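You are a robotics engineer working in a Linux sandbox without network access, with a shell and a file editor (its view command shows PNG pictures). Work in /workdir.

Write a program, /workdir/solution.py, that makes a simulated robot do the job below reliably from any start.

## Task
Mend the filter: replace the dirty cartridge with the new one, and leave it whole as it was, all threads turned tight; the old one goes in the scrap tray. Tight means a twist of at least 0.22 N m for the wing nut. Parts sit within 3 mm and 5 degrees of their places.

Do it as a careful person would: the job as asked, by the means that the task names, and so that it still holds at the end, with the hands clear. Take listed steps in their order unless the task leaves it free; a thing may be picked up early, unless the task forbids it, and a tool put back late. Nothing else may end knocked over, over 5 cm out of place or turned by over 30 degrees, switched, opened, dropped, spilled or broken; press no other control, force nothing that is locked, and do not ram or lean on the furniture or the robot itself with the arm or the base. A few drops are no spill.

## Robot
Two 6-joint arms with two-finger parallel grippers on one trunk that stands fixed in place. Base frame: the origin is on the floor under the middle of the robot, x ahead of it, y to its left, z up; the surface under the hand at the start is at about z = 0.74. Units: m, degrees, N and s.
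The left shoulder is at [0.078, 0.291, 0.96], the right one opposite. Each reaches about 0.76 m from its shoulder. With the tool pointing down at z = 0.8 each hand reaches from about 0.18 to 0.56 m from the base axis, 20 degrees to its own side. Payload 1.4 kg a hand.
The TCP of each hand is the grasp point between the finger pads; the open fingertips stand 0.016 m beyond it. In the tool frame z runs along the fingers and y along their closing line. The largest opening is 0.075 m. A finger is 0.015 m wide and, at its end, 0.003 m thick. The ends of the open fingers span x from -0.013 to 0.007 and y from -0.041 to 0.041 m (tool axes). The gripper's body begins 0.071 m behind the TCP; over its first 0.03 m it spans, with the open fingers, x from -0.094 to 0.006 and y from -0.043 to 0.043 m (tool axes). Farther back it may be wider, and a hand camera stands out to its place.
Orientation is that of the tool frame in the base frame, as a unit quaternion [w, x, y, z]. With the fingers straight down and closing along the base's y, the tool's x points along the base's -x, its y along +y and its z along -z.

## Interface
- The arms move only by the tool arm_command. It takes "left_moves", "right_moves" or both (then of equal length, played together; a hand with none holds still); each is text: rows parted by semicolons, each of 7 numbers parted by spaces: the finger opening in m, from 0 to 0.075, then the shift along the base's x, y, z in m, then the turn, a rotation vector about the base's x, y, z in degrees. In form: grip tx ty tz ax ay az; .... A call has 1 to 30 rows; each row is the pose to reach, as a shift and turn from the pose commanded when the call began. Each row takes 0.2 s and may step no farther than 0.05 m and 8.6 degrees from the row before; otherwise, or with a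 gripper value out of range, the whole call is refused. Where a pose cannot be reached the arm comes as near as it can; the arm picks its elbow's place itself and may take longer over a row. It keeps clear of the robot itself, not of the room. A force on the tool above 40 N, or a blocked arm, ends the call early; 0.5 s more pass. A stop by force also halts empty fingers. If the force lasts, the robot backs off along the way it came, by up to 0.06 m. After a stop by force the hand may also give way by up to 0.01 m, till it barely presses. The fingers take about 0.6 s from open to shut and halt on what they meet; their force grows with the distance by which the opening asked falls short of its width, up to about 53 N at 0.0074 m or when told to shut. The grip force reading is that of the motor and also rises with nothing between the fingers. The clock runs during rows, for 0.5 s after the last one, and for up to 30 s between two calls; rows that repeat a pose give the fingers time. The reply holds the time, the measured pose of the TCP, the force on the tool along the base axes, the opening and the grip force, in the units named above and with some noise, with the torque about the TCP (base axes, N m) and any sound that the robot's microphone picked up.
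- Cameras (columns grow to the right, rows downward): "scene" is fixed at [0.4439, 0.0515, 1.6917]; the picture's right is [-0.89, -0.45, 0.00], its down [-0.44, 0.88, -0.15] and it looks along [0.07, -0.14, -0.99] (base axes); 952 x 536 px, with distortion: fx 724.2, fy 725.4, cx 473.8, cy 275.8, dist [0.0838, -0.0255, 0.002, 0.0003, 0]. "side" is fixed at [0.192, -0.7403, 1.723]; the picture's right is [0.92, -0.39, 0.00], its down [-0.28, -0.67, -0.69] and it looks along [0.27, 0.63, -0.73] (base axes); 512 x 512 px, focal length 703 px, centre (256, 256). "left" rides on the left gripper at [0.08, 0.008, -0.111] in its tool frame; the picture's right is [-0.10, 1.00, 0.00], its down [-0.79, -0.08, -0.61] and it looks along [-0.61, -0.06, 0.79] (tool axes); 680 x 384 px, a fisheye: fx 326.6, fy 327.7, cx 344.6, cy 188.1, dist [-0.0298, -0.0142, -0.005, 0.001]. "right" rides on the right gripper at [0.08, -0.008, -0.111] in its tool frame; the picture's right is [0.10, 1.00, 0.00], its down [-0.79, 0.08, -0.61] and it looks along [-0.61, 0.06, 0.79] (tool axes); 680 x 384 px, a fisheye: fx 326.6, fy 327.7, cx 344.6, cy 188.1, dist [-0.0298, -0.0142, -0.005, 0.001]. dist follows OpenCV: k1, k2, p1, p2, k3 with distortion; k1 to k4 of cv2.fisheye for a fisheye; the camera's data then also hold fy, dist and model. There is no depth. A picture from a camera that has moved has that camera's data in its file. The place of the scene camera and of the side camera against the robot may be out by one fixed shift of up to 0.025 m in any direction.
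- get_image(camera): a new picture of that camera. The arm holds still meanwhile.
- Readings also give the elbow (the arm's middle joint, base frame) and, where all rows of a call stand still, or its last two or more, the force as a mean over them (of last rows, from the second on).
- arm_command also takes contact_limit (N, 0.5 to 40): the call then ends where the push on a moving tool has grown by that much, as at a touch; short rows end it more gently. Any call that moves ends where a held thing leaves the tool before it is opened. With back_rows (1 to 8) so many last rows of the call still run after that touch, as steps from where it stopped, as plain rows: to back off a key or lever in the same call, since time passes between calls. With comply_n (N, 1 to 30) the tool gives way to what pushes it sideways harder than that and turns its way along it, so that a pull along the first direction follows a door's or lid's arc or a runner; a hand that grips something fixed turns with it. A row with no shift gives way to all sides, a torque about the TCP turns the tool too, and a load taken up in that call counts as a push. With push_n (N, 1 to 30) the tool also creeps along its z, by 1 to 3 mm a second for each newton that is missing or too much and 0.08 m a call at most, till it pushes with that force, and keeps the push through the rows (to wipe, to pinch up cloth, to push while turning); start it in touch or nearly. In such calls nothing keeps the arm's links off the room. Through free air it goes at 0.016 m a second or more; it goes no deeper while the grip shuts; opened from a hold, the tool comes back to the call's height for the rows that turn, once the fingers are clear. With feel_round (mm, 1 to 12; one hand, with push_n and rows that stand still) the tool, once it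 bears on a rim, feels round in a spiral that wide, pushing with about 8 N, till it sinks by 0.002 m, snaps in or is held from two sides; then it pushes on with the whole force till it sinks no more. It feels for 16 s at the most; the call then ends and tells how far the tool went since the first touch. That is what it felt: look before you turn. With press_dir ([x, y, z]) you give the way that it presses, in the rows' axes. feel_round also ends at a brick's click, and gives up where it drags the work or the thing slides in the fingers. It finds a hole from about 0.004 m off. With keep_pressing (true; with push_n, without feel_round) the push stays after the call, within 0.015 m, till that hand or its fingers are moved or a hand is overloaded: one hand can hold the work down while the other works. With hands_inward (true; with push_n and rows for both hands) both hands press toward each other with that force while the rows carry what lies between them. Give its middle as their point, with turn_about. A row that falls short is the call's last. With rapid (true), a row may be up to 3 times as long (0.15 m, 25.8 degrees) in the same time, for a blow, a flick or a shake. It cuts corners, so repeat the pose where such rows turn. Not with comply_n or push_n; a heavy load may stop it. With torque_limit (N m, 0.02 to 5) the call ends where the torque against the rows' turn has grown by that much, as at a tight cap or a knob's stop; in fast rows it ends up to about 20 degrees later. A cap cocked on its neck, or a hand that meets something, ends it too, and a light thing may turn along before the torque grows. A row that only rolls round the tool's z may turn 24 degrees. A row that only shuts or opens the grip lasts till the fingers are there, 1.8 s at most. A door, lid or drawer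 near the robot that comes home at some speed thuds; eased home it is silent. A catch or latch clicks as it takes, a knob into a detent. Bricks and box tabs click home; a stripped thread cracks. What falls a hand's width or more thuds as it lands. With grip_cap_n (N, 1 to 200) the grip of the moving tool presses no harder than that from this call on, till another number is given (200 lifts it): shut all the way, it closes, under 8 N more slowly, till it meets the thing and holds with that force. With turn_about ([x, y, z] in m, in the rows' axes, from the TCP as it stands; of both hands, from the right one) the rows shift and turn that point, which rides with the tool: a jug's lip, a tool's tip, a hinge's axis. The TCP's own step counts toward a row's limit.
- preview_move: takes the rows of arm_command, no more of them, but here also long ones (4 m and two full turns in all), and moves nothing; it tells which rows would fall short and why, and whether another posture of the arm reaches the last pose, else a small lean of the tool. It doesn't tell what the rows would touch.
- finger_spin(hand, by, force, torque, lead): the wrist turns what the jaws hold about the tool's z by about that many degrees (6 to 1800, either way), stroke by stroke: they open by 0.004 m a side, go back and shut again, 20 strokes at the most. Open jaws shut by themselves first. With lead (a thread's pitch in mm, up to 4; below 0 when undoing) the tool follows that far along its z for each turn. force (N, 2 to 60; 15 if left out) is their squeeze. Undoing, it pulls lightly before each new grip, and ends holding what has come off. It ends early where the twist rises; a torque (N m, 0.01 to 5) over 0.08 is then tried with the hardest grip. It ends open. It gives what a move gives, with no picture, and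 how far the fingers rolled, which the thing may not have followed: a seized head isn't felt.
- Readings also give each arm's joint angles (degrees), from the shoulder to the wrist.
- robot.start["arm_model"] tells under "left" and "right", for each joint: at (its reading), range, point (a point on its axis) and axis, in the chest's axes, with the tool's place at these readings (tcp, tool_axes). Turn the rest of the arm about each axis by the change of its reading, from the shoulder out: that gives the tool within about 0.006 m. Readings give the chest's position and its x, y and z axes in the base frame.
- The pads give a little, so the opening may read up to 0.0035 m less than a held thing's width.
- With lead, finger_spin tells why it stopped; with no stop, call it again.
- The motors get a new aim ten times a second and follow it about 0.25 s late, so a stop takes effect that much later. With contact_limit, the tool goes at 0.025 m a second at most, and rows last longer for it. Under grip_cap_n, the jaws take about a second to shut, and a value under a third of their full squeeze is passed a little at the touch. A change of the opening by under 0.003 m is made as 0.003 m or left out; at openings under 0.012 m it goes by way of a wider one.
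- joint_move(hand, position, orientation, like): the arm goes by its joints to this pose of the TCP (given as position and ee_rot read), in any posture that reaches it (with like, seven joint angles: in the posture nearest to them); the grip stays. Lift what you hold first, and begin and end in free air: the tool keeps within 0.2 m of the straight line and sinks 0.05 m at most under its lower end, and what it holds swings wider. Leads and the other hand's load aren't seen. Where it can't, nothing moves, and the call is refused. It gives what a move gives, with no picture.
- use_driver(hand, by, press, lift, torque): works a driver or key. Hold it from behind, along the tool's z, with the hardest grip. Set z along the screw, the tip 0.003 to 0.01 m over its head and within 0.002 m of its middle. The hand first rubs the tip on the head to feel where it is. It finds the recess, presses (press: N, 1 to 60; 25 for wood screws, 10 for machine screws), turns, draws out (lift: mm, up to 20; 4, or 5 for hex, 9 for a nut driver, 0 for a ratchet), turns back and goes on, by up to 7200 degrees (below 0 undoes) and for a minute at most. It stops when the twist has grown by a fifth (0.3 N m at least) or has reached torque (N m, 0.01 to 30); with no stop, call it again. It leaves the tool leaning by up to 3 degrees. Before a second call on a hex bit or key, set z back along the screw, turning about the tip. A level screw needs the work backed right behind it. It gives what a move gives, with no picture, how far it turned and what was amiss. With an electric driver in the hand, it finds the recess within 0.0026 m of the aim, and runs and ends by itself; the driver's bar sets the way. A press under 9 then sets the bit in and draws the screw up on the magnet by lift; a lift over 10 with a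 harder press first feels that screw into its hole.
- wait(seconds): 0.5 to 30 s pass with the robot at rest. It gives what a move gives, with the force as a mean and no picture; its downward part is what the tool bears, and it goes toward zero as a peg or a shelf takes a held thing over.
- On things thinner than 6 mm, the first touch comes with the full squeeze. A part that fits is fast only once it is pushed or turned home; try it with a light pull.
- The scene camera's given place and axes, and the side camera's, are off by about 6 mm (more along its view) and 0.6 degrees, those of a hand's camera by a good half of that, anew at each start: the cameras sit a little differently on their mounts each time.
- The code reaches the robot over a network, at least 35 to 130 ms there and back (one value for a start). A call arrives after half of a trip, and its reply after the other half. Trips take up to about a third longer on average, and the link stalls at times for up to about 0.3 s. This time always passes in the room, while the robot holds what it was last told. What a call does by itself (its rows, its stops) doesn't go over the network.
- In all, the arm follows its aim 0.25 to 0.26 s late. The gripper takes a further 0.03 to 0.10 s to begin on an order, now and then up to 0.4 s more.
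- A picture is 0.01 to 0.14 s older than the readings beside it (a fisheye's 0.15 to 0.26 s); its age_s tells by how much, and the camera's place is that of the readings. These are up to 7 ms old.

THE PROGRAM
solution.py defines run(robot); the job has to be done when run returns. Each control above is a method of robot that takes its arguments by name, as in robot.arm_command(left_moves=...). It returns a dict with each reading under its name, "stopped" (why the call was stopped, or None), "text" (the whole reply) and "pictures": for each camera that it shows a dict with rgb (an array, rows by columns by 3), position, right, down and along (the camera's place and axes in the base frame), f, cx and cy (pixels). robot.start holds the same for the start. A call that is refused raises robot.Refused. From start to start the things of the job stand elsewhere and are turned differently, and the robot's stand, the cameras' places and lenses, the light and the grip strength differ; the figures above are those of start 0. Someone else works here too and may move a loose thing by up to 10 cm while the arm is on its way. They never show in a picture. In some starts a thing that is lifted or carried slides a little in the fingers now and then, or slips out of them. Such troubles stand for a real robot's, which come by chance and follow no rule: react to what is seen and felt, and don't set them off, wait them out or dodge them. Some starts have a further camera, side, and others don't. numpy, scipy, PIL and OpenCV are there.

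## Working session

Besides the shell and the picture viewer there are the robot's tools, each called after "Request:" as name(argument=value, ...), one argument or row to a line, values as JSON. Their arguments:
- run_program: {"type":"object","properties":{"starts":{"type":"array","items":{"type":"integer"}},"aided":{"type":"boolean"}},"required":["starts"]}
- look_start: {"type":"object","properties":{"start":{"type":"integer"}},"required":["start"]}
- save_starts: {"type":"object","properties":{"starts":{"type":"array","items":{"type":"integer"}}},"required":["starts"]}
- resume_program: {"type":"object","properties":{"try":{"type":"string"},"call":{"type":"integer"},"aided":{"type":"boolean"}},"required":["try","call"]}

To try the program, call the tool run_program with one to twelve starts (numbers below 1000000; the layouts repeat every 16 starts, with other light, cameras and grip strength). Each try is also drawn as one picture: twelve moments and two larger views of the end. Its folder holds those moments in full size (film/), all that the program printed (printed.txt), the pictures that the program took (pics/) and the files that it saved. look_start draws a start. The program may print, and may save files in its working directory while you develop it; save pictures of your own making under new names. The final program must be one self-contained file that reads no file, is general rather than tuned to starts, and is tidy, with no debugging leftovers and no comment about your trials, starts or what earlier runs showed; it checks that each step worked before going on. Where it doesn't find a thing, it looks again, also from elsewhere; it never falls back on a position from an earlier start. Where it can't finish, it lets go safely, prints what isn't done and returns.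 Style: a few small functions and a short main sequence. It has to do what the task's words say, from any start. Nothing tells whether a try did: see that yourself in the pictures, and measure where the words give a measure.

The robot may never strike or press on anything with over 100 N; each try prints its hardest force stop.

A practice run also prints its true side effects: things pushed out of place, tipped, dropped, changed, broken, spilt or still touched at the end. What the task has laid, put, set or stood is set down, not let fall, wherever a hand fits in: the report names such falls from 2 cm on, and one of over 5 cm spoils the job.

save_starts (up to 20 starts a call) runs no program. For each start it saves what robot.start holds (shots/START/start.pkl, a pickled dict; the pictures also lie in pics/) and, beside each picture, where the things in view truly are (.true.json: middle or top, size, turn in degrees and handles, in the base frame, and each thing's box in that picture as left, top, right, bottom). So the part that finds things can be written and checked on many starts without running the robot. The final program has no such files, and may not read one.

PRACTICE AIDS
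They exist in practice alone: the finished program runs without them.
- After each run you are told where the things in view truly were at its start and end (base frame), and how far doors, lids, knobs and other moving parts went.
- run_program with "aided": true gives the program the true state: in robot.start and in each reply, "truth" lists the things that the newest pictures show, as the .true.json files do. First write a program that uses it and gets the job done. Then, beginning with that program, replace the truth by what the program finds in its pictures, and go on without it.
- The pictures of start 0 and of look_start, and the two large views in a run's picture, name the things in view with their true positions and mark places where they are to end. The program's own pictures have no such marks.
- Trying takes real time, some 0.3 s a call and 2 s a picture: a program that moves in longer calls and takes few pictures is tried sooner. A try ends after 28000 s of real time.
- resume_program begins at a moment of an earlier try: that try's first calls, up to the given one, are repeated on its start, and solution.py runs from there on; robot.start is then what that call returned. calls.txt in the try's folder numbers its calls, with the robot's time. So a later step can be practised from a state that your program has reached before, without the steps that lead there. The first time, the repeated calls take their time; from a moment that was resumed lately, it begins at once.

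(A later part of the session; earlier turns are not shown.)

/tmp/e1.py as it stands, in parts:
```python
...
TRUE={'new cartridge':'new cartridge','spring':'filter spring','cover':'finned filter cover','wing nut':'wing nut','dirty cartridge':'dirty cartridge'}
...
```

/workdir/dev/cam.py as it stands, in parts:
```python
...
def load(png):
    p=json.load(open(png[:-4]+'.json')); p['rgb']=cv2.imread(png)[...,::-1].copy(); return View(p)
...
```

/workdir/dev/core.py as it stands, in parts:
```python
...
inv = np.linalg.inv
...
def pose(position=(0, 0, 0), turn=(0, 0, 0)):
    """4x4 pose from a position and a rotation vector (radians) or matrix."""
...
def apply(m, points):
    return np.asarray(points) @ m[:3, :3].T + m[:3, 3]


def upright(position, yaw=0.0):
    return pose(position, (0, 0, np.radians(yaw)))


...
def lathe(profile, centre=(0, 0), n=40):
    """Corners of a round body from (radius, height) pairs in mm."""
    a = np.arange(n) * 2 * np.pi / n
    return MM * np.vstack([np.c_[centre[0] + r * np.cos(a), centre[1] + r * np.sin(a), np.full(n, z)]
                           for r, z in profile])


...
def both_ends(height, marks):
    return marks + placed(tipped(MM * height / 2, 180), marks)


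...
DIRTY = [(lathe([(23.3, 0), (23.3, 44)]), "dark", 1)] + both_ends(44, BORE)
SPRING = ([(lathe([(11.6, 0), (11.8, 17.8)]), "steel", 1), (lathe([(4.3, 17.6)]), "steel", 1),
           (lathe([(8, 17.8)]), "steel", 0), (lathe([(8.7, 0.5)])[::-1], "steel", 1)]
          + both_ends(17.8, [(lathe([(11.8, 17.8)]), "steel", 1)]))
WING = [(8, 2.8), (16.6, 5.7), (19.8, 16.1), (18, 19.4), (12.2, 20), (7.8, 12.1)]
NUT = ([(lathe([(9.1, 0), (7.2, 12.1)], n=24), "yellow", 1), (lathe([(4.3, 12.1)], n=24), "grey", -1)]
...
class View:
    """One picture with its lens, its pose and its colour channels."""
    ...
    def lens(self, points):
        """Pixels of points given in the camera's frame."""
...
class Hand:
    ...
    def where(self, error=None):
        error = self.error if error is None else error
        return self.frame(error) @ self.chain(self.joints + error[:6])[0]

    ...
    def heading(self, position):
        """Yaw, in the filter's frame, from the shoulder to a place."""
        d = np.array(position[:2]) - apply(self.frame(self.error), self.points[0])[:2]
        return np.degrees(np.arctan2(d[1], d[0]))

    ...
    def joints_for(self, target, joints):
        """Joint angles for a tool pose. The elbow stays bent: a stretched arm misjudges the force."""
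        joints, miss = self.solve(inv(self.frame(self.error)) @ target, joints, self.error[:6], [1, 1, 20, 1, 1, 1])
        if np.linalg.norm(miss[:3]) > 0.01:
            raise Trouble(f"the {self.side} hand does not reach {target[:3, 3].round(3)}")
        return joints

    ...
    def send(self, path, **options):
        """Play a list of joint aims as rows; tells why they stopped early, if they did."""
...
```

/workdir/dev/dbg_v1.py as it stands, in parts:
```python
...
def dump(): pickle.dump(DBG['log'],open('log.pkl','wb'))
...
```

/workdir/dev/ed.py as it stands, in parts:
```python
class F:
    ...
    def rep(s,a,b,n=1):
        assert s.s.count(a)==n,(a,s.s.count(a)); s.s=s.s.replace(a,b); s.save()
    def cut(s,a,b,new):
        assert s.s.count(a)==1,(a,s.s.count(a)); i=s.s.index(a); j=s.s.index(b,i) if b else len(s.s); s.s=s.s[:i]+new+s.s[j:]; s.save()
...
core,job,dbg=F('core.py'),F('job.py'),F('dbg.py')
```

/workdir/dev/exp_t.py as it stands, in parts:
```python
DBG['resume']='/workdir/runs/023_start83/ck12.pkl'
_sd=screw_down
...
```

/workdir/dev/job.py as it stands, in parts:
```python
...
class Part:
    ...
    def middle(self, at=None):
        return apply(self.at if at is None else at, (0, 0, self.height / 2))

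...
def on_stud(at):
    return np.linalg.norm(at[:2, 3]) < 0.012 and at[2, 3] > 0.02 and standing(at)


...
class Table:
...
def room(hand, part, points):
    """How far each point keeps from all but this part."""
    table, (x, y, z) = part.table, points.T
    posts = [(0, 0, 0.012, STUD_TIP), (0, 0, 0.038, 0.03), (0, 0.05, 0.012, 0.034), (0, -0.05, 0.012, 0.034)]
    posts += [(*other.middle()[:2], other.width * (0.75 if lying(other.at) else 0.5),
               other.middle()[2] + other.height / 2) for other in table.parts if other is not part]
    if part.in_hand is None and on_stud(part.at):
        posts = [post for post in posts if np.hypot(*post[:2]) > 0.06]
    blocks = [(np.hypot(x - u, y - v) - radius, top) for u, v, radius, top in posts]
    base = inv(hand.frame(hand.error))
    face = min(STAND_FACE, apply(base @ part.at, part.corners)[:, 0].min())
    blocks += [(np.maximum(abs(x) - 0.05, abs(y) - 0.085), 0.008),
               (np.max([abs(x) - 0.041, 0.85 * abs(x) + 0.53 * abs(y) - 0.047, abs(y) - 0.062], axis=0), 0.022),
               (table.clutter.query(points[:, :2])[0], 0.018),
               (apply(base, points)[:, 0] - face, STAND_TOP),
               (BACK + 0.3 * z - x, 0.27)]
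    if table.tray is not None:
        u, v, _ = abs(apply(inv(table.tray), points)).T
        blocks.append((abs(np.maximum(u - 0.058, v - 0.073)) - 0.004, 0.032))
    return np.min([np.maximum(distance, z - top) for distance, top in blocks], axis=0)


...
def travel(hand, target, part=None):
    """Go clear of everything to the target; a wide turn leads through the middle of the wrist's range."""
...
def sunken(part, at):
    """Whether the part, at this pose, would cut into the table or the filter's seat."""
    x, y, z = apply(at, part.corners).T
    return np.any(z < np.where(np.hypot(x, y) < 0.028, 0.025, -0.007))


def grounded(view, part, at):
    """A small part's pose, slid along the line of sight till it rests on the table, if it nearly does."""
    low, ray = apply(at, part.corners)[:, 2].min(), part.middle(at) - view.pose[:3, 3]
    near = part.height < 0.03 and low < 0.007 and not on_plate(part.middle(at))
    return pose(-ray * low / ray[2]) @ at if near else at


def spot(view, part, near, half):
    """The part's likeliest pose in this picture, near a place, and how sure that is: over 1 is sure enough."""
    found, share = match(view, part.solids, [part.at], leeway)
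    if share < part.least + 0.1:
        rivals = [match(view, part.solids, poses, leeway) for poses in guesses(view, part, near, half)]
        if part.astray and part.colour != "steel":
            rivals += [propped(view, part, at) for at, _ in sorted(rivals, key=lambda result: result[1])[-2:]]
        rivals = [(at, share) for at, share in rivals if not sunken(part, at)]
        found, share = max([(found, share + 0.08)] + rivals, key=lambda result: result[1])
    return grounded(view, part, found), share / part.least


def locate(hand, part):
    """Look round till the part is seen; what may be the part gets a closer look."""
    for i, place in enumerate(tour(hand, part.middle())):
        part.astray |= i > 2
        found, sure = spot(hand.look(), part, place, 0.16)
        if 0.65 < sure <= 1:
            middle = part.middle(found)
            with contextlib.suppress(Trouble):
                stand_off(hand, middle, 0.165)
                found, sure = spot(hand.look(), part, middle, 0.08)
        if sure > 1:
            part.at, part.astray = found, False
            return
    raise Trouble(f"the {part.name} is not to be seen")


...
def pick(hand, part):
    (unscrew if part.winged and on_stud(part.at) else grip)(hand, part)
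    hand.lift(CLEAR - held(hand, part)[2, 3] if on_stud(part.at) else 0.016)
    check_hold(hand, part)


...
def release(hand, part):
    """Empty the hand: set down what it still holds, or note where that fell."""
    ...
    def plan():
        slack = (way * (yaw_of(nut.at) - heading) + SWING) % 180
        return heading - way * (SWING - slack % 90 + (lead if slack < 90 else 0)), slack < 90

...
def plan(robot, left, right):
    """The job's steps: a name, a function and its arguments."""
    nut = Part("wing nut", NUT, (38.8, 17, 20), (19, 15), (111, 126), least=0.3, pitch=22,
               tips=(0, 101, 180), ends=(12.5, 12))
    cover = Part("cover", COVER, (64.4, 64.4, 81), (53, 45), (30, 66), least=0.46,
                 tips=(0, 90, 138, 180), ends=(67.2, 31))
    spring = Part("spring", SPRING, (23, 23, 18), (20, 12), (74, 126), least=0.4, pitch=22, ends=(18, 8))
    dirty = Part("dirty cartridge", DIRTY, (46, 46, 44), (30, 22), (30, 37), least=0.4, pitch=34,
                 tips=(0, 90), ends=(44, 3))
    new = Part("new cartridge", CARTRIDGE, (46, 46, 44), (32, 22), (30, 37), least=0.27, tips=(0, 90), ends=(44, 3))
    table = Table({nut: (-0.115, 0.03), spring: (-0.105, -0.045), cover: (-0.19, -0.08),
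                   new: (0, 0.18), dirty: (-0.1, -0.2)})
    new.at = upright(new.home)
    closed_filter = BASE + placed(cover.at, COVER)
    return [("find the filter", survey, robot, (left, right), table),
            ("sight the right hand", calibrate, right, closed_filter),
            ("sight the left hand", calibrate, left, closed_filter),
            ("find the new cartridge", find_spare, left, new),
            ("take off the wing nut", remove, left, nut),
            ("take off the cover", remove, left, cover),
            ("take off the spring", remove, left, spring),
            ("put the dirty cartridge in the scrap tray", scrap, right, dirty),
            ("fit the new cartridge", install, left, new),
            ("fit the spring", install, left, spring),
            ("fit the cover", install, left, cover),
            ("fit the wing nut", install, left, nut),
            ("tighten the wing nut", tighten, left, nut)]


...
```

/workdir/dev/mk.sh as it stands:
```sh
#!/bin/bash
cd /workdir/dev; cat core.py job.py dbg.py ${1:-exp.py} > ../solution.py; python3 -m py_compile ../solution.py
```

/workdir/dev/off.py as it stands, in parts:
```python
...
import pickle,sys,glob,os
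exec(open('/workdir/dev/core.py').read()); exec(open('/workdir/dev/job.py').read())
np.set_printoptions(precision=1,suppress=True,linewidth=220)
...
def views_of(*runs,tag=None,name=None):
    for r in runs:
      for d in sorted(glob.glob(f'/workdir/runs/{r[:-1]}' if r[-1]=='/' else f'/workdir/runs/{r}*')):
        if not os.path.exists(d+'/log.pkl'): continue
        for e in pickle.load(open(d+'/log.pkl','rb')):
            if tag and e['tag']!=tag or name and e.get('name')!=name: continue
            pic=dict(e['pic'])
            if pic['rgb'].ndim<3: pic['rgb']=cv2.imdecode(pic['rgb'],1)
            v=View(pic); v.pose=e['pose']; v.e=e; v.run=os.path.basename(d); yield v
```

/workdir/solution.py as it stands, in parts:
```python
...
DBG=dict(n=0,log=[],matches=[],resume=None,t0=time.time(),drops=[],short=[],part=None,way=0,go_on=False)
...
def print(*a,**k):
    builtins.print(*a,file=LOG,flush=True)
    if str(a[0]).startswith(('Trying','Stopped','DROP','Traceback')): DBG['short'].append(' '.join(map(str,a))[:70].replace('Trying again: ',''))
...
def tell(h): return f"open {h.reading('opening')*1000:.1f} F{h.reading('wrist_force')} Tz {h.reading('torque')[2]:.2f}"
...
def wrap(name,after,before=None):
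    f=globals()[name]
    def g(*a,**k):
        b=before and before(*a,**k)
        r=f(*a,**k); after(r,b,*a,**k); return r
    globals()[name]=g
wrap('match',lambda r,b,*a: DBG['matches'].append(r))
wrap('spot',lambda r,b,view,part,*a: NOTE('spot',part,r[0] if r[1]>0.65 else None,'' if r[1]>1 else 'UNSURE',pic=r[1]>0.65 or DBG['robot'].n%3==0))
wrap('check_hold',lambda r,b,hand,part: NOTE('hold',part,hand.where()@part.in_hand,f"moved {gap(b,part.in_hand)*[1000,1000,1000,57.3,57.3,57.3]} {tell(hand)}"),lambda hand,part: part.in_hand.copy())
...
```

```bash
cd /workdir/dev; cp core.py core_v9.py; cp job.py job_v9.py
cat > exp_spring.py <<'E'
DBG['last']=7
_remove=remove
def remove(hand,part):
    _remove(hand,part); rng=DBG['rng']
    for k in range(4*(part.name=='spring')):
        for _ in range(3):
            try: locate(hand,part); pick(hand,part); break
            except Trouble as t: print('setup',t); release(hand,part)
        t=rng.uniform(0.1,1.0); p=np.array([*(part.home[:2]*t),0.142 if t<0.6 else rng.uniform(0.04,0.142)])
        travel(hand,upright(p,hand.heading(p)+rng.uniform(-10,10))@inv(part.in_hand),part)
        tool=hand.where(); s=rng.choice([-1,1]); aim=[hand.joints_for(pose((-0.012*i*s,-0.005*i*s,0))@tool,hand.joints) for i in (1,2,3)]
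        hand.grip=hand.span+0.008; hand.send(aim); n=DBG['robot'].n
        print('DROP',k,(p*1000).round())
        release(hand,part); DBG['save'](6,f'ckd{k}.pkl'); print('  ck',k,DBG['robot'].n)
        _remove(hand,part)
        print('DROP recovered',k,DBG['robot'].n-n,DBG['robot'].t(part.name))
_holding=holding
def holding(hand,excess=0.004):
    r=_holding(hand,excess)
    if not r: print('     not holding',tell(hand),'span',hand.span)
    return r
E
./mk.sh exp_spring.py
```

```text
(no output)
```

Request:
run_program(
  starts=[152,153,154,155,156,157],
  aided=true,
)

```text
start 152: the program ran to its end; ended at 734 s after 498 calls; force stops 0; side effects: none; picture: runs/032_start152/film.png
truly, at the start (base frame, m): new cartridge middle [0.53, 0.274, 0.762], turned -89.0 degrees; finned filter cover middle [0.5, 0.05, 0.81], turned -90.0 degrees; wing nut middle [0.5, 0.05, 0.861], turned -90.0 degrees; scrap top [0.55, -0.18, 0.744], turned -90.0 degrees; front sprocket middle [0.28, 0.17, 0.748], turned -78.0 degrees; smallest silver gear middle [0.34, 0.29, 0.749], turned -94.0 degrees; scrap tray middle [0.55, -0.18, 0.756], turned -90.0 degrees
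truly, at the end (base frame, m): new cartridge middle [0.53, 0.274, 0.762], turned -89.0 degrees; filter spring middle [0.362, -0.031, 0.749], turned -21.0 degrees; finned filter cover middle [0.312, -0.031, 0.78], turned -114.0 degrees; wing nut middle [0.386, 0.079, 0.75], turned -124.0 degrees; dirty cartridge middle [0.5, 0.05, 0.792], turned -90.0 degrees; scrap top [0.55, -0.18, 0.744], turned -90.0 degrees; smallest silver gear middle [0.34, 0.29, 0.749], turned -94.0 degrees; front sprocket middle [0.28, 0.17, 0.748], turned -78.0 degrees; scrap tray middle [0.55, -0.18, 0.756], turned -90.0 degrees
31 notes; last: ['Stopped: the spring did not get to its place. Not done: take off the s'] END 498 t 466

start 153: the program ran to its end; ended at 1204 s after 894 calls; force stops 0; side effects: none; picture: runs/032_start153/film.png
truly, at the start (base frame, m): new cartridge middle [0.554, 0.199, 0.762], turned -117.0 degrees; finned filter cover middle [0.5, 0.05, 0.81], turned -90.0 degrees; wing nut middle [0.5, 0.05, 0.861], turned -90.0 degrees; scrap top [0.55, -0.18, 0.744], turned -90.0 degrees; front sprocket middle [0.28, 0.17, 0.748], turned -78.0 degrees; smallest silver gear middle [0.34, 0.29, 0.749], turned -94.0 degrees; scrap tray middle [0.55, -0.18, 0.756], turned -90.0 degrees
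truly, at the end (base frame, m): new cartridge middle [0.554, 0.199, 0.762], turned -117.0 degrees; filter spring middle [0.365, -0.089, 0.749], turned 129.0 degrees; finned filter cover middle [0.311, -0.031, 0.78], turned -114.0 degrees; wing nut middle [0.386, 0.08, 0.75], turned -124.0 degrees; dirty cartridge middle [0.5, 0.05, 0.792], turned -90.0 degrees; scrap top [0.55, -0.18, 0.744], turned -90.0 degrees; smallest silver gear middle [0.34, 0.29, 0.749], turned -94.0 degrees; front sprocket middle [0.28, 0.17, 0.748], turned -78.0 degrees; scrap tray middle [0.55, -0.18, 0.756], turned -90.0 degrees
8 notes; last: ['DROP recovered 3 159 [-135.0, -139.0, 9.0, 129.0, 180]'] END 894 t 767

start 154: the program ran to its end; ended at 1295 s after 970 calls; force stops 0; side effects: none; picture: runs/032_start154/film.png
truly, at the start (base frame, m): new cartridge middle [0.521, 0.294, 0.762], turned -125.0 degrees; finned filter cover middle [0.5, 0.05, 0.81], turned -90.0 degrees; wing nut middle [0.5, 0.05, 0.861], turned -90.0 degrees; scrap top [0.55, -0.18, 0.744], turned -90.0 degrees; front sprocket middle [0.28, 0.17, 0.748], turned -78.0 degrees; smallest silver gear middle [0.34, 0.29, 0.749], turned -94.0 degrees; scrap tray middle [0.55, -0.18, 0.756], turned -90.0 degrees
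truly, at the end (base frame, m): new cartridge middle [0.521, 0.294, 0.762], turned -125.0 degrees; filter spring middle [0.396, 0.006, 0.749], turned 25.0 degrees; finned filter cover middle [0.31, -0.029, 0.78], turned -113.0 degrees; wing nut middle [0.385, 0.08, 0.75], turned -122.0 degrees; dirty cartridge middle [0.5, 0.05, 0.792], turned -88.0 degrees; scrap top [0.55, -0.18, 0.744], turned -90.0 degrees; smallest silver gear middle [0.34, 0.29, 0.749], turned -94.0 degrees; front sprocket middle [0.28, 0.17, 0.748], turned -78.0 degrees; scrap tray middle [0.55, -0.18, 0.756], turned -90.0 degrees
9 notes; last: ['DROP recovered 3 59 [-104.0, -44.0, 9.0, 25.0, 180]'] END 970 t 797

start 155: the program ran to its end; ended at 1260 s after 855 calls; force stops 0; side effects: none; picture: runs/032_start155/film.png
truly, at the start (base frame, m): new cartridge middle [0.564, 0.205, 0.762], turned -88.0 degrees; finned filter cover middle [0.5, 0.05, 0.81], turned -90.0 degrees; wing nut middle [0.5, 0.05, 0.861], turned -90.0 degrees; scrap top [0.55, -0.18, 0.744], turned -90.0 degrees; scrap tray middle [0.55, -0.18, 0.756], turned -90.0 degrees; front sprocket middle [0.28, 0.17, 0.748], turned -78.0 degrees; smallest silver gear middle [0.34, 0.29, 0.749], turned -94.0 degrees; leaflet middle [0.793, -0.086, 0.873], turned -94.0 degrees
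truly, at the end (base frame, m): 
8 notes; last: ['DROP recovered 3 61 [-104.0, -45.0, 9.0, -43.0, 179]'] END 855 t 755

start 156: the program ran to its end; ended at 1103 s after 782 calls; force stops 0; side effects: none; picture: runs/032_start156/film.png
truly, at the start (base frame, m): new cartridge middle [0.507, 0.231, 0.762], turned -53.0 degrees; finned filter cover middle [0.5, 0.05, 0.81], turned -90.0 degrees; wing nut middle [0.5, 0.05, 0.861], turned -90.0 degrees; scrap top [0.55, -0.18, 0.744], turned -90.0 degrees; front sprocket middle [0.28, 0.17, 0.748], turned -78.0 degrees; smallest silver gear middle [0.34, 0.29, 0.749], turned -94.0 degrees; scrap tray middle [0.55, -0.18, 0.756], turned -90.0 degrees
truly, at the end (base frame, m): new cartridge middle [0.507, 0.231, 0.762], turned -53.0 degrees; filter spring middle [0.394, 0.004, 0.749], turned 93.0 degrees; finned filter cover middle [0.31, -0.03, 0.78], turned -114.0 degrees; wing nut middle [0.386, 0.079, 0.75], turned -125.0 degrees; dirty cartridge middle [0.499, 0.05, 0.792], turned -90.0 degrees; scrap top [0.55, -0.18, 0.744], turned -90.0 degrees; smallest silver gear middle [0.34, 0.29, 0.749], turned -94.0 degrees; front sprocket middle [0.28, 0.17, 0.748], turned -78.0 degrees; scrap tray middle [0.55, -0.18, 0.756], turned -90.0 degrees
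8 notes; last: ['DROP recovered 3 60 [-106.0, -46.0, 9.0, 93.0, 180]'] END 782 t 669

start 157: the program ran to its end; ended at 1381 s after 875 calls; force stops 0; side effects: none; picture: runs/032_start157/film.png
truly, at the start (base frame, m): new cartridge middle [0.492, 0.25, 0.762], turned -61.0 degrees; finned filter cover middle [0.5, 0.05, 0.81], turned -90.0 degrees; wing nut middle [0.5, 0.05, 0.861], turned -90.0 degrees; scrap top [0.55, -0.18, 0.744], turned -90.0 degrees; front sprocket middle [0.28, 0.17, 0.748], turned -78.0 degrees; smallest silver gear middle [0.34, 0.29, 0.749], turned -94.0 degrees; scrap tray middle [0.55, -0.18, 0.756], turned -90.0 degrees
truly, at the end (base frame, m): new cartridge middle [0.494, 0.249, 0.762], turned -61.0 degrees; filter spring middle [0.315, 0.015, 0.749], turned 79.0 degrees; finned filter cover middle [0.31, -0.035, 0.78], turned 179.0 degrees; wing nut middle [0.385, 0.08, 0.75], turned -125.0 degrees; dirty cartridge middle [0.5, 0.05, 0.792], turned -91.0 degrees; scrap top [0.55, -0.18, 0.744], turned -90.0 degrees; smallest silver gear middle [0.34, 0.29, 0.749], turned -94.0 degrees; front sprocket middle [0.28, 0.17, 0.748], turned -78.0 degrees; scrap tray middle [0.55, -0.18, 0.756], turned -90.0 degrees
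32 notes; last: ['Stopped: the spring did not get to its place. Not done: take off the s'] END 875 t 820
```

```bash
cd /workdir/runs; python3 /tmp/drops.py 032; grep -h "DROP rec" 032_start*/log.txt; grep -n "spring" 032_start152/log.txt | cut -c1-210 | sed -n 1,22p
```

```text
152 0 [-138,-81,9,-21,180] FAIL R R R R R R R R R R R R R R | R R R R R R R R R R R R R R
153 0 [-148,-55,9,-95,0] OK 67 0:38 0:37 /
153 1 [-100,-4,9,73,180] OK 60 0:22 0:21 /
153 2 [-142,-47,9,136,180] OK 62 0:38 0:37 /
153 3 [-69,-72,12,102,90] OK 159 2:12 2:12 / 0:42 1:-30 /
154 0 [-146,-70,12,113,90] OK 223 3:-22 2:-19 / 0:-32 D 1:28 2:23 / 0:42 1:-26 /
154 1 [-85,-41,9,44,180] OK 57 0:22 0:23 /
154 2 [-136,-61,9,1,180] OK 64 0:38 0:37 /
154 3 [-83,-34,9,74,180] OK 59 0:38 0:36 /
155 0 [-159,-47,9,6,180] OK 64 0:38 0:37 /
155 1 [-93,-41,9,131,180] OK 57 0:22 0:21 /
155 2 [-148,-62,12,-135,90] OK 138 2:44 2:44 / 0:40 1:-26 /
155 3 [-79,-46,9,3,180] OK 61 0:22 0:22 /
156 0 [-161,-23,9,-91,180] OK 59 0:30 0:30 /
156 1 [-81,-28,12,-90,90] OK 62 1:27 1:-43 /
156 2 [-99,-4,9,62,0] OK 59 0:22 0:22 /
156 3 [-134,-26,9,62,180] OK 60 0:22 0:22 /
157 0 [-192,-26,9,75,0] FAIL 0:50 N 1:28 N 2:12 L 2:12 M R R R 2:44 M 1:44 N 1:12 D 1:27 M 2:44 N 2:-5 N 2:28 2:-22 N | R 1:-5 N 0:-33 N 1:12 M 1:-21 N 2:-5 D 0:-32 N 1:-5 N 2:-5 
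Counter({'OK': 16, 'FAIL': 2})
DROP recovered 0 67 [-103.0, -49.0, 9.0, 0.0, 0]
DROP recovered 1 60 [-105.0, -45.0, 9.0, 51.0, 180]
DROP recovered 2 62 [-106.0, -46.0, 9.0, -130.0, 180]
DROP recovered 3 159 [-135.0, -139.0, 9.0, 129.0, 180]
DROP recovered 0 223 [-224.0, 9.0, 9.0, 44.0, 180]
DROP recovered 1 57 [-104.0, -45.0, 9.0, -4.0, 180]
DROP recovered 2 64 [-108.0, -81.0, 9.0, 47.0, 180]
DROP recovered 3 59 [-104.0, -44.0, 9.0, 25.0, 180]
DROP recovered 0 64 [-106.0, -46.0, 9.0, 98.0, 180]
DROP recovered 1 57 [-104.0, -44.0, 9.0, 84.0, 180]
DROP recovered 2 138 [-138.0, -140.0, 9.0, 8.0, 180]
DROP recovered 3 61 [-104.0, -45.0, 9.0, -43.0, 179]
DROP recovered 0 59 [-104.0, -47.0, 9.0, -27.0, 180]
DROP recovered 1 62 [-76.0, 194.0, 9.0, 41.0, 180]
DROP recovered 2 59 [-103.0, -49.0, 9.0, 89.0, 0]
DROP recovered 3 60 [-106.0, -46.0, 9.0, 93.0, 180]
3:  site [516.  34. 740.] -0.0 [('wing nut', [-115.0, 30.0]), ('spring', [-105.0, -45.0]), ('cover', [-190.0, -80.0]), ('new cartridge', [-37.0, 160.0]), ('dirty cartridge', [-100.0, -200.0])]
52:STEP 6 take off the spring call 343 t 311
53:  [346] spot spring [-0.2  0.2 74.4] yaw 2 tilt 0.7 share [0.53] marks 0.51 true [0.0, -0.0, 83.0, -90.0, 0] err [-0.3  0.2  0.4] 
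56:  [350] spot spring [-0.7  0.3 74.4] yaw 5 tilt 1.6 share [0.51] marks 0.43 true [0.0, -0.0, 83.0, -90.0, 0] err [-0.9  0.3  0.4] 
57:  [379] hold spring [ -0.9  -0.1 144. ] yaw -29 tilt 1.4 share [0.59, 0.59] marks 0.26 true [-2.0, -0.0, 154.0, -90.0, 0] err [ 0.9  0.  -1. ] moved [-0.2 -0.2  1.2  0.3  0.6 -0.3] open 23.0 F[-4.1  3.  -1.5
61:  [385] hold spring [-100.3  -44.6   44.7] yaw -87 tilt 1.5 share [0.61, 0.59] marks 0.17 true [-101.0, -44.0, 54.0, -147.0, 1] err [ 0.5 -0.7 -0.3] moved [-0.2  0.3  0.  -0.6  1.   0.5] open 23.0 F[-1.9  0.
62:  [403] hold spring [-106.5  -45.     0. ] yaw -87 tilt 0.3 share [0.73, 0.73] marks 0.20 true [-107.0, -45.0, 9.0, -147.0, 1] err [0.5 0.  0. ] moved [ 0.4 -0.2 -0.6  0.3  0.2 -0.2] open 23.0 F[-1.9  2.2  3
63:  [408] let go spring at [-106.8  -46.9    0.5] tilt 0.3
64:  [412] spot spring [-107.2  -45.     0.1] yaw -89 tilt 0.2 share [0.6] marks 0.56 true [-107.0, -45.0, 9.0, -147.0, 0] err [-0.2 -0.   0.1] 
65:  [414] spot spring [-107.   -44.9    0. ] yaw -89 tilt 0.2 share [0.77] marks 0.55 true [-107.0, -45.0, 9.0, -147.0, 0] err [0.  0.1 0. ] 
68:  [419] spot spring [-106.9  -45.     0. ] yaw -90 tilt 0.2 share [0.51] marks 0.41 true [-107.0, -45.0, 9.0, -147.0, 0] err [0.2 0.  0. ] 
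69:  [435] hold spring [-108.3  -43.    11.9] yaw -72 tilt 0.2 share [0.6, 0.26] marks 0.33 true [-108.0, -44.0, 21.0, -146.0, 0] err [-0.3  1.1 -0.1] moved [-3.6 -0.1 -1.5 -0.3 -0.6  0.5] open 22.6 F[ 0.4  1.2
75:  [446] spot spring [-137.5  -81.     0. ] yaw 3 tilt 0.0 share [0.78, 0.56, 0.55, 0.21] marks 0.60 true [-138.0, -81.0, 9.0, -21.0, 180] err [0.5 0.  0. ] 
76:Trying again: the left hand has no room for the spring.
77:  [448] spot spring [-138.   -80.6    0. ] yaw 3 tilt 0.0 share [0.49, 0.47] marks 0.60 true [-138.0, -81.0, 9.0, -21.0, 180] err [-0.   0.4  0. ] 
78:Trying again: the left hand has no room for the spring.
79:  [449] spot spring [-138.1  -80.7    0. ] yaw 2 tilt 0.0 share [0.49, 0.47] marks 0.60 true [-138.0, -81.0, 9.0, -21.0, 180] err [-0.1  0.3  0. ] 
80:Trying again: the left hand has no room for the spring.
81:  [451] spot spring [-138.   -80.9    0. ] yaw 5 tilt 0.0 share [0.43, 0.42] marks 0.60 true [-138.0, -81.0, 9.0, -21.0, 180] err [0.  0.1 0. ] 
82:Trying again: the left hand has no room for the spring.
83:  [453] spot spring [-137.9  -80.6    0. ] yaw 7 tilt 0.0 share [0.5, 0.47] marks 0.61 true [-138.0, -81.0, 9.0, -21.0, 180] err [0.1 0.4 0. ] 
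84:Trying again: the left hand has no room for the spring.
```

```bash
cd /workdir/runs; cat > /tmp/springends.py <<'E'
import pickle,glob,cv2,numpy as np,sys
sys.path.insert(0,'/workdir/dev')
exec(open('/workdir/dev/core.py').read())
rows={0:[],180:[],90:[]}
for d in sorted(glob.glob('/workdir/runs/'+sys.argv[1]+'_start*')):
    cnt={0:0,180:0,90:0}
    for e in pickle.load(open(d+'/log.pkl','rb')):
        if e['tag']=='spot' and e['name']=='spring' and e['at'] is not None and e['seen'].get('filter spring',0)>=e['n']-1:
            t=e['truth']['filter spring']; k=int(round(t['tilt']/90)*90)
            if t['centre'][2]>0.77 or cnt[k]>=1+(k!=0): continue
            cnt[k]+=1
            pic=dict(e['pic']); pic['rgb']=cv2.imdecode(pic['rgb'],1)
            v=View(pic); u=v.lens(apply(inv(e['pose'])@e['at'],[0,0,0.009])).round().astype(int)
            im=np.pad(pic['rgb'],((60,60),(60,60),(0,0)))[u[1]+25:u[1]+95,u[0]+25:u[0]+95][...,::-1]
            im=cv2.resize(np.clip(im*1.3,0,255).astype(np.uint8),(210,210),interpolation=cv2.INTER_CUBIC)
            cv2.putText(im,f"{d[-3:]} {e['n']} t{t['tilt']}",(3,14),0,0.5,(0,255,255),1); rows[k].append(im)
out=[]
for k in (0,180,90):
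    r=(rows[k]+[np.zeros((210,210,3),np.uint8)]*7)[:7]; out.append(np.hstack(r))
cv2.imwrite('/tmp/ends.png',np.vstack(out))
E
python3 /tmp/springends.py 032
```

```text
(no output)
```

View /tmp/ends.png

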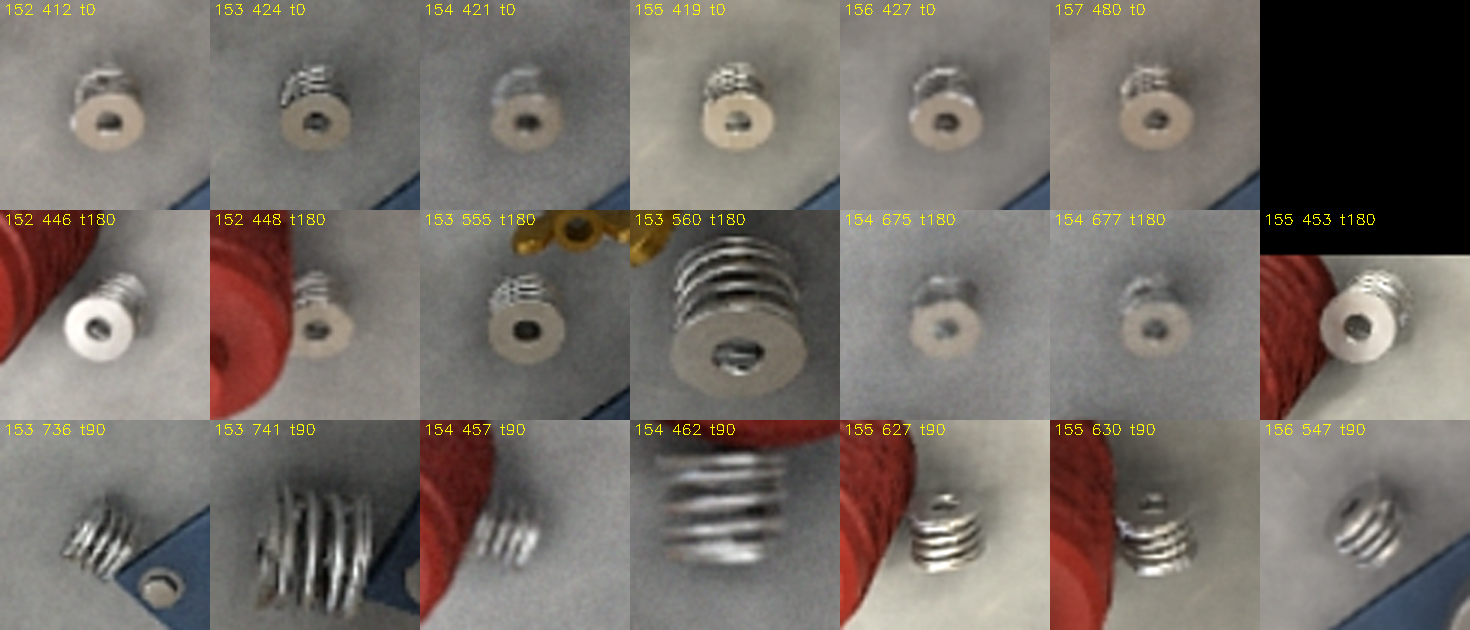

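```bash
cd /workdir/runs; awk '/^DROP 0/{f=1} f' 032_start157/log.txt | cut -c1-200 | head -24; echo; echo natural slips:; for d in 0[12]*_start* 03*_start*; do [ -f $d/log.txt ] && awk -v d=$d '/^DROP/{dr=1} /^STEP/{st=$0} /Trying again: .*(not in the fingers|left the tool)/{ if(!dr) print d, substr(st,1,30), substr($0,14,60); } /^STEP/{dr=0}' $d/log.txt; done | head -40
```

```text
DROP 0 [-41. -17. 142.]
     not holding open 0.0 F[ 0.5 -1.  -0.6] Tz -0.04 span 0.023
  ck 0 511
  [514] spot spring [49.8 71.2 16.7] yaw 163 tilt 91.9 share [0.43, 0.32, 0.29, 0.22] marks 0.60 true [-192.0, -26.0, 9.0, 75.0, 0] err [233.2  99.9   7.4] 
     # 515 preview_move ['every row is in reach']
  [515] chose [(0, 0)] at [32.3 76.7 21.9] y-h 3 pitch 50 roll 0 w 23 room -4
  [519] spot spring [53.7 69.6 17.4] yaw 162 tilt 90.1 share [0.28, 0.24, 0.21] marks 0.41 true [-192.0, -26.0, 9.0, 75.0, 0] err [237.1  98.4   8.3] UNSURE
Trying again: the spring is no longer where it was.
  [523] spot spring [50.5 70.8 16.2] yaw 155 tilt 89.7 share [0.43, 0.43] marks 0.60 true [-192.0, -26.0, 9.0, 75.0, 0] err [234.3 100.6   7.2] 
     # 524 preview_move ['every row is in reach']
  [524] chose [(1, 6)] at [35.3 77.8 23.3] y-h -5 pitch 28 roll 0 w 23 room -3
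  [528] spot spring [ 24.  208.5  11.8] yaw -74 tilt 89.9 share [0.29, 0.26, 0.2, 0.15] marks 0.46 true [-192.0, -26.0, 9.0, 75.0, 0] err [218.5 225.9   2.8] UNSURE
Trying again: the spring is no longer where it was.
  [533] spot spring [50.1 70.6 16.2] yaw 154 tilt 89.2 share [0.45, 0.4] marks 0.59 true [-192.0, -26.0, 9.0, 75.0, 0] err [234.  100.5   7.3] 
     # 534 preview_move ['every row is in reach']
  [534] chose [(2, 1)] at [43.4 77.4 23.8] y-h -96 pitch 12 roll 0 w 18 room -1
  [538] spot spring [51.  70.8 17.1] yaw 153 tilt 82.9 share [0.33, 0.31, 0.26, 0.23] marks 0.27 true [-192.0, -26.0, 9.0, 75.0, 0] err [235.  100.8   9.2] UNSURE
     not holding open 10.5 F[ 3.4 -1.   0.1] Tz -0.24 span 0.018000000000000002
Trying again: the spring is not in the fingers.
     not holding open 10.5 F[ 3.6 -1.  -0.3] Tz -0.22 span 0.018000000000000002
  [558] spot spring [50.  71.5 16.1] yaw 156 tilt 88.1 share [0.44, 0.31, 0.26, 0.26] marks 0.60 true [-192.0, -26.0, 9.0, 75.0, 0] err [233.8 101.1   7.4] 
     # 559 preview_move ['every row is in reach']
  [559] chose [(2, 7)] at [40.5 72.1 23.8] y-h 87 pitch 12 roll 0 w 18 room -4
  [563] spot spring [50.7 71.1 19. ] yaw 153 tilt 97.4 share [0.27, 0.26, 0.17, 0.15] marks 0.23 true [-192.0, -26.0, 9.0, 75.0, 0] err [234.7 101.2   8.8] UNSURE

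natural slips:
016_start23 STEP 9 fit the new cartridge c  stopped in row 4 (left hand): the held thing left the tool;
016_start24 STEP 3 take off the cover call  the cover is not in the fingers.
016_start24 STEP 9 fit the new cartridge c  stopped in row 4 (left hand): the held thing left the tool;
018_start30 STEP 8 fit the new cartridge c  stopped in row 5 (left hand): the held thing left the tool;
018_start37 STEP 5 take off the cover call  the cover is not in the fingers.
019_start44 STEP 8 fit the new cartridge c  stopped in row 6 (left hand): the held thing left the tool;
021_start64 STEP 6 take off the spring cal  the spring is not in the fingers.
021_start66 STEP 11 fit the wing nut call   the wing nut is not in the fingers.
031_start145 STEP 10 fit the cover call 799  stopped in row 4 (left hand): the held thing left the tool;
031_start145 STEP 10 fit the cover call 799  stopped in row 4 (left hand): the held thing left the tool;
031_start150 STEP 5 take off the cover call  the cover is not in the fingers.
032_start157 STEP 5 take off the cover call  stopped in row 4 (left hand): the held thing left the tool;
```

```bash
cd /workdir/runs; python3 /tmp/drops.py 029 | grep FAIL | cut -c1-200; cat /workdir/dev/ed.py; ls 029_start*/ck*d*.pkl | head -30
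```

```text
120 2 [-139,71,8,-53,101] FAIL 1:28 2:27 / 0:42 M 1:28 1:28 2:44 / 0:-40 D 0:42 M 0:-40 D 1:28 2:48 / 0:-40 D 1:28 M 1:44 1:12 1:44 M | R R R R R R R R R R
121 2 [-21,4,107,-92,0] FAIL R R R 1:28 N R R 3:28 N R R R | R R R R R R R R R R
126 0 [-23,4,107,-83,0] FAIL 2:22 N 3:12 N 2:28 N 0:50 N 1:-5 N |
Counter({'OK': 19, 'FAIL': 3})
class F:
    def __init__(s,f): s.f='/workdir/dev/'+f; s.s=open(s.f).read()
    def rep(s,a,b,n=1):
        assert s.s.count(a)==n,(a,s.s.count(a)); s.s=s.s.replace(a,b); s.save()
    def cut(s,a,b,new):
        assert s.s.count(a)==1,(a,s.s.count(a)); i=s.s.index(a); j=s.s.index(b,i) if b else len(s.s); s.s=s.s[:i]+new+s.s[j:]; s.save()
    def save(s): open(s.f,'w').write(s.s)
core,job,dbg=F('core.py'),F('job.py'),F('dbg.py')
029_start120/ckd0.pkl
029_start120/ckd1.pkl
029_start120/ckd2.pkl
029_start121/ckd0.pkl
029_start121/ckd1.pkl
029_start121/ckd2.pkl
029_start122/ckd0.pkl
029_start122/ckd1.pkl
029_start122/ckd2.pkl
029_start123/ckd0.pkl
029_start123/ckd1.pkl
029_start123/ckd2.pkl
029_start124/ckd0.pkl
029_start124/ckd1.pkl
029_start124/ckd2.pkl
029_start125/ckd0.pkl
029_start125/ckd1.pkl
029_start125/ckd2.pkl
029_start126/ckd0.pkl
029_start131/ckd0.pkl
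029_start131/ckd1.pkl
029_start131/ckd2.pkl
```

```bash
cd /workdir/dev; cat > /tmp/evalspot.py <<'E'
import pickle,glob,cv2,numpy as np,sys
from multiprocessing import Pool
exec(open('/workdir/dev/core.py').read()+open('/workdir/dev/job.py').read())
cv2.setNumThreads(1)
name=sys.argv[2]; TRUE={'spring':'filter spring','wing nut':'wing nut'}[name]
def one(d):
    steps=plan(None,None,None); parts={a.name:a for s in steps for a in s if isinstance(a,Part)}
    part=parts[name]; table=part.table
    ck=pickle.load(open(sorted(glob.glob(d+'/ck[4-6].pkl'))[-1],'rb')); origin=ck[4]; table.clutter=ck[5]; table.tray=ck[6]
    for k,v in ck[3].items(): parts[k].at=v['at']
    if name=='spring': parts['cover'].at=upright((-0.19,-0.08,0))
    out=[]
    for e in pickle.load(open(d+'/log.pkl','rb')):
        if e['tag']!='spot' or e['name']!=name or TRUE not in e['truth']: continue
        t=e['truth'][TRUE]; c=np.array(t['centre'])-origin
        if np.hypot(*c[:2])<0.005: continue
        pic=dict(e['pic']); pic['rgb']=cv2.imdecode(pic['rgb'],1); v=View(pic); v.pose=e['pose']
        seen=e['seen'][TRUE]>=e['n']-1
        part.at=upright((0.1,-0.3,0)); part.astray=True
        look=v.pose[:3,3]-v.pose[:3,2]*v.pose[2,3]/v.pose[2,2]
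        f,s=spot(v,part,look,0.16); err=np.linalg.norm(part.middle(f)-c)*1000
        out.append((d[-3:],e['n'],seen,t['tilt'],round(v.pose[2,3]*1000),round(s*part.least,2),round(err,1),round(np.degrees(np.arccos(np.clip(abs(f[2,2]),0,1)))),(part.middle(f)*1000).round().astype(int).tolist(),(c*1000).round().astype(int).tolist()))
    return out
R=sum(Pool(6).map(one,sorted(sum([glob.glob(f'/workdir/runs/{r}_start*') for r in sys.argv[1].split(',')],[]))),[])
pickle.dump(R,open('/tmp/evalspot.pkl','wb'))
for lab,sel in [('standing ok',lambda r:r[6]<6 and r[3] not in range(20,160) and r[7]<20),('lying ok',lambda r:r[6]<6 and r[3] in range(20,160) and r[7]>60),('wrong tilt',lambda r:r[6]<6 and (r[3] in range(20,160))!=(r[7]>45)),('elsewhere',lambda r:r[6]>=6)]:
    S=sorted(r[5] for r in R if sel(r)); print(lab,len(S),np.percentile(S,[0,10,25,50,75,90,100]).round(2) if S else '')
for r in sorted([r for r in R if r[6]>=6 or (r[3] in range(20,160))!=(r[7]>45)],key=lambda r:-r[5])[:14]: print(r)
print('lying',[(r[0],r[1],r[4],float(r[5]),float(r[6])) for r in R if r[3] in range(20,160)])
E
nproc; time python3 /tmp/evalspot.py 032 spring
```

```text
2
standing ok 77 [0.48 0.54 0.57 0.63 0.67 0.72 0.78]
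lying ok 2 [0.52 0.52 0.52 0.52 0.53 0.53 0.53]
wrong tilt 4 [0.49 0.51 0.54 0.56 0.58 0.61 0.63]
elsewhere 112 [0.08 0.31 0.38 0.45 0.49 0.52 0.68]
('154', 423, True, 0, 277, np.float64(0.68), np.float64(283.4), 89, [145, -172, 12], [-108, -44, 9])
('152', 462, True, 180, 277, np.float64(0.63), np.float64(3.5), 90, [-136, -81, 12], [-138, -81, 9])
('152', 464, True, 180, 277, np.float64(0.62), np.float64(6.8), 90, [-140, -75, 12], [-138, -81, 9])
('152', 465, True, 180, 277, np.float64(0.59), np.float64(6.8), 89, [-140, -75, 12], [-138, -81, 9])
('154', 611, True, 90, 278, np.float64(0.59), np.float64(266.8), 87, [46, -69, 19], [-197, 40, 12])
('152', 463, True, 180, 277, np.float64(0.58), np.float64(6.6), 90, [-140, -75, 12], [-138, -81, 9])
('152', 466, True, 180, 277, np.float64(0.57), np.float64(6.5), 90, [-140, -75, 12], [-138, -81, 9])
('152', 479, True, 180, 275, np.float64(0.57), np.float64(127.8), 90, [-94, 39, 12], [-138, -81, 9])
('152', 457, True, 180, 278, np.float64(0.56), np.float64(3.4), 89, [-136, -81, 12], [-138, -81, 9])
('152', 461, True, 180, 278, np.float64(0.56), np.float64(5.7), 90, [-139, -76, 12], [-138, -81, 9])
('157', 860, True, 0, 271, np.float64(0.56), np.float64(330.6), 90, [27, 218, 12], [-185, -35, 9])
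('157', 745, True, 0, 271, np.float64(0.55), np.float64(362.5), 0, [38, 254, 9], [-192, -26, 9])
('157', 822, True, 0, 169, np.float64(0.54), np.float64(136.2), 88, [-51, -34, 35], [-185, -35, 9])
('152', 487, True, 180, 274, np.float64(0.53), np.float64(130.9), 90, [-96, 43, 12], [-138, -81, 9])
lying [('153', 736, 277, 0.39, 281.3), ('153', 741, 147, 0.43, 297.4), ('153', 829, 276, 0.49, 3.7), ('153', 834, 87, 0.32, 321.3), ('154', 457, 275, 0.4, 100.4), ('154', 462, 193, 0.46, 6.2), ('154', 518, 274, 0.49, 237.5), ('154', 523, 197, 0.29, 301.2), ('154', 537, 281, 0.47, 9.8), ('154', 542, 116, 0.08, 295.7), ('154', 611, 278, 0.59, 266.8), ('154', 616, 85, 0.38, 446.8), ('155', 627, 274, 0.2, 346.0), ('155', 630, 249, 0.49, 339.7), ('155', 635, 80, 0.46, 375.3), ('155', 698, 274, 0.52, 1.5), ('155', 703, 84, 0.39, 263.5), ('156', 547, 279, 0.37, 133.5), ('156', 552, 115, 0.53, 0.3)]
real	4m43.283s
user	8m3.050s
sys	0m4.309s
```

```bash
cd /workdir/dev; python3 - <<'E'
exec(open('/workdir/dev/ed.py').read())
core.cut('SPRING = (','WING = [','''SPRING = ([(lathe([(11.7, 0), (11.7, 17.8)]), "steel", 1)]
          + both_ends(17.8, [(lathe([(r, 17.8)]), "steel", sign) for r, sign in ((11.8, 1), (8, 0), (4.3, 1))]))
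''')
job.rep('least=0.4, pitch=22, ends=(18, 8))','least=0.4, pitch=22,\n                  tips=(0, 90), ends=(18, 8))')
job.rep('''(0, -0.05, 0.012, 0.034)]
''','''(0, -0.05, 0.012, 0.034)]
    posts += itertools.product((-0.039, 0.039), (-0.072, 0.072), [0.008], [0.012])
''')
job.rep('''def grounded(view, part, at):''','''def mistaken(hand, view, part, at):
    """Whether bare steel at this pose would float, or be seen where something else is in the way."""
    middle, low = part.middle(at), apply(at, part.corners)[:, 2].min()
    ray = (view.pose[:3, 3] - middle) / (view.pose[2, 3] - middle[2])
    sight = middle + np.outer(np.arange(low + 0.004, 0.12, 0.002) - middle[2], ray)
    borne = low < 0.004 or room(hand, part, np.array([[*middle[:2], low]]))[0] < 0.005
    return part.colour == "steel" and not on_stud(at) and (not borne or room(hand, part, sight).min() < -0.001)


def grounded(view, part, at):''')
job.rep('''def spot(view, part, near, half):
    """The part's likeliest pose in this picture, near a place, and how sure that is: over 1 is sure enough."""
''','''def spot(hand, part, near, half):
    """Look for the part near a place. Returns its likeliest pose, and how sure that is: over 1 is sure enough."""
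    view = hand.look()
''')
job.rep('if not sunken(part, at)]','if not sunken(part, at) and not mistaken(hand, view, part, at)]')
job.rep('spot(hand.look(), part,','spot(hand, part,',3)
dbg.rep("wrap('spot',lambda r,b,view,part,*a:","wrap('spot',lambda r,b,hand,part,*a:")
E
python3 - <<'E'
s=open('/tmp/evalspot.py').read()
s=s.replace("f,s=spot(v,part,look,0.16)","""H=type('H',(),dict(error=0,frame=lambda s,e:pose(-origin),look=lambda s:v))()
        if t['tilt'] not in range(20,160) and e['n']%2: continue
        f,s=spot(H,part,look,0.16)""")
s=s.replace("    for k,v in ck[3].items(): parts[k].at=v['at']\n","    for k,v in ck[3].items(): parts[k].at=v['at']\n").replace('Pool(6)','Pool(2)').replace("round(s*part.least,2),round(err,1)","round(float(s*part.least),2),round(float(err),1)")
s=s.replace("look=v.pose[:3,3]-v.pose[:3,2]*v.pose[2,3]/v.pose[2,2]","look=c*[1,1,0]+[0.02,0.03,0] if seen else v.pose[:3,3]-v.pose[:3,2]*v.pose[2,3]/v.pose[2,2]")
open('/tmp/evalspot.py','w').write(s)
E
time python3 /tmp/evalspot.py 032 spring
```

```text
standing ok 50 [0.48 0.55 0.56 0.61 0.68 0.72 0.79]
lying ok 6 [0.42 0.45 0.5  0.52 0.53 0.6  0.68]
wrong tilt 2 [0.45 0.46 0.48 0.52 0.55 0.58 0.59]
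elsewhere 42 [0.08 0.29 0.34 0.39 0.44 0.5  0.63]
('152', 464, True, 180, 277, 0.63, 6.8, 89, [-140, -75, 12], [-138, -81, 9])
('152', 462, True, 180, 277, 0.59, 3.6, 90, [-136, -80, 12], [-138, -81, 9])
('154', 611, True, 90, 278, 0.56, 10.4, 88, [-205, 46, 12], [-197, 40, 12])
('152', 466, True, 180, 277, 0.54, 6.7, 89, [-139, -75, 12], [-138, -81, 9])
('152', 482, True, 180, 274, 0.51, 11.2, 89, [-137, -92, 12], [-138, -81, 9])
('154', 457, True, 90, 275, 0.5, 8.0, 88, [-143, -62, 12], [-146, -70, 12])
('155', 630, True, 90, 249, 0.5, 339.5, 0, [99, -295, 9], [-148, -62, 12])
('153', 890, True, 180, 277, 0.46, 8.5, 90, [-130, -145, 12], [-135, -139, 9])
('153', 708, True, 180, 122, 0.45, 3.5, 88, [-105, -45, 12], [-106, -46, 9])
('157', 528, True, 0, 118, 0.45, 396.6, 0, [99, -295, 9], [-192, -26, 9])
('157', 538, True, 0, 150, 0.45, 404.0, 0, [101, -304, 9], [-192, -26, 9])
('157', 854, True, 0, 245, 0.45, 388.6, 0, [100, -299, 9], [-185, -35, 9])
('152', 484, True, 180, 274, 0.44, 9.0, 90, [-137, -89, 12], [-138, -81, 9])
('154', 537, True, 90, 281, 0.44, 10.0, 89, [-140, -144, 12], [-146, -136, 12])
lying [('153', 736, 277, 0.43, 6.6), ('153', 741, 147, 0.33, 87.8), ('153', 829, 276, 0.68, 1.4), ('153', 834, 87, 0.31, 320.4), ('154', 457, 275, 0.5, 8.0), ('154', 462, 193, 0.49, 1.7), ('154', 518, 274, 0.38, 236.0), ('154', 523, 197, 0.29, 301.5), ('154', 537, 281, 0.44, 10.0), ('154', 542, 116, 0.42, 165.8), ('154', 611, 278, 0.56, 10.4), ('154', 616, 85, 0.44, 170.3), ('155', 627, 274, 0.42, 1.6), ('155', 630, 249, 0.5, 339.5), ('155', 635, 80, 0.38, 125.0), ('155', 698, 274, 0.51, 1.4), ('155', 703, 84, 0.39, 263.5), ('156', 547, 279, 0.53, 0.7), ('156', 552, 115, 0.53, 0.2)]
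real	1m27.884s
user	2m19.484s
sys	0m1.127s
```

```bash
cd /workdir/runs; cat > /tmp/lyings.py <<'E'
import pickle,glob,cv2,numpy as np,sys
exec(open('/workdir/dev/core.py').read())
T=[]
for d in sorted(glob.glob('/workdir/runs/'+sys.argv[1]+'_start*')):
    origin=pickle.load(open(d+'/ck6.pkl','rb'))[4]
    for e in pickle.load(open(d+'/log.pkl','rb')):
        t=e['truth'].get('filter spring')
        if e['tag']=='spot' and e['name']=='spring' and t and t['tilt'] in range(20,160):
            pic=dict(e['pic']); pic['rgb']=cv2.imdecode(pic['rgb'],1)
            c=np.array(t['centre'])-origin
            v=View(pic); p=apply(inv(e['pose']),c); u=v.lens(p).round().astype(int); h=int(0.024/np.linalg.norm(p)*330)
            im=np.pad(pic['rgb'],((200,200),(200,200),(0,0)))[u[1]+200-h:u[1]+200+h,u[0]+200-h:u[0]+200+h][...,::-1]
            im=cv2.resize(np.clip(im*1.3,0,255).astype(np.uint8),(220,220),interpolation=cv2.INTER_CUBIC)
            cv2.putText(im,f"{d[-3:]} {e['n']} y{t['yaw']:.0f} d{np.linalg.norm(p)*1000:.0f}",(3,14),0,0.5,(0,255,255),1); T.append(im)
while len(T)%7: T.append(T[0]*0)
cv2.imwrite('/tmp/ends.png',np.vstack([np.hstack(T[i:i+7]) for i in range(0,len(T),7)]))
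E
python3 /tmp/lyings.py 032
```

```text
(no output)
```

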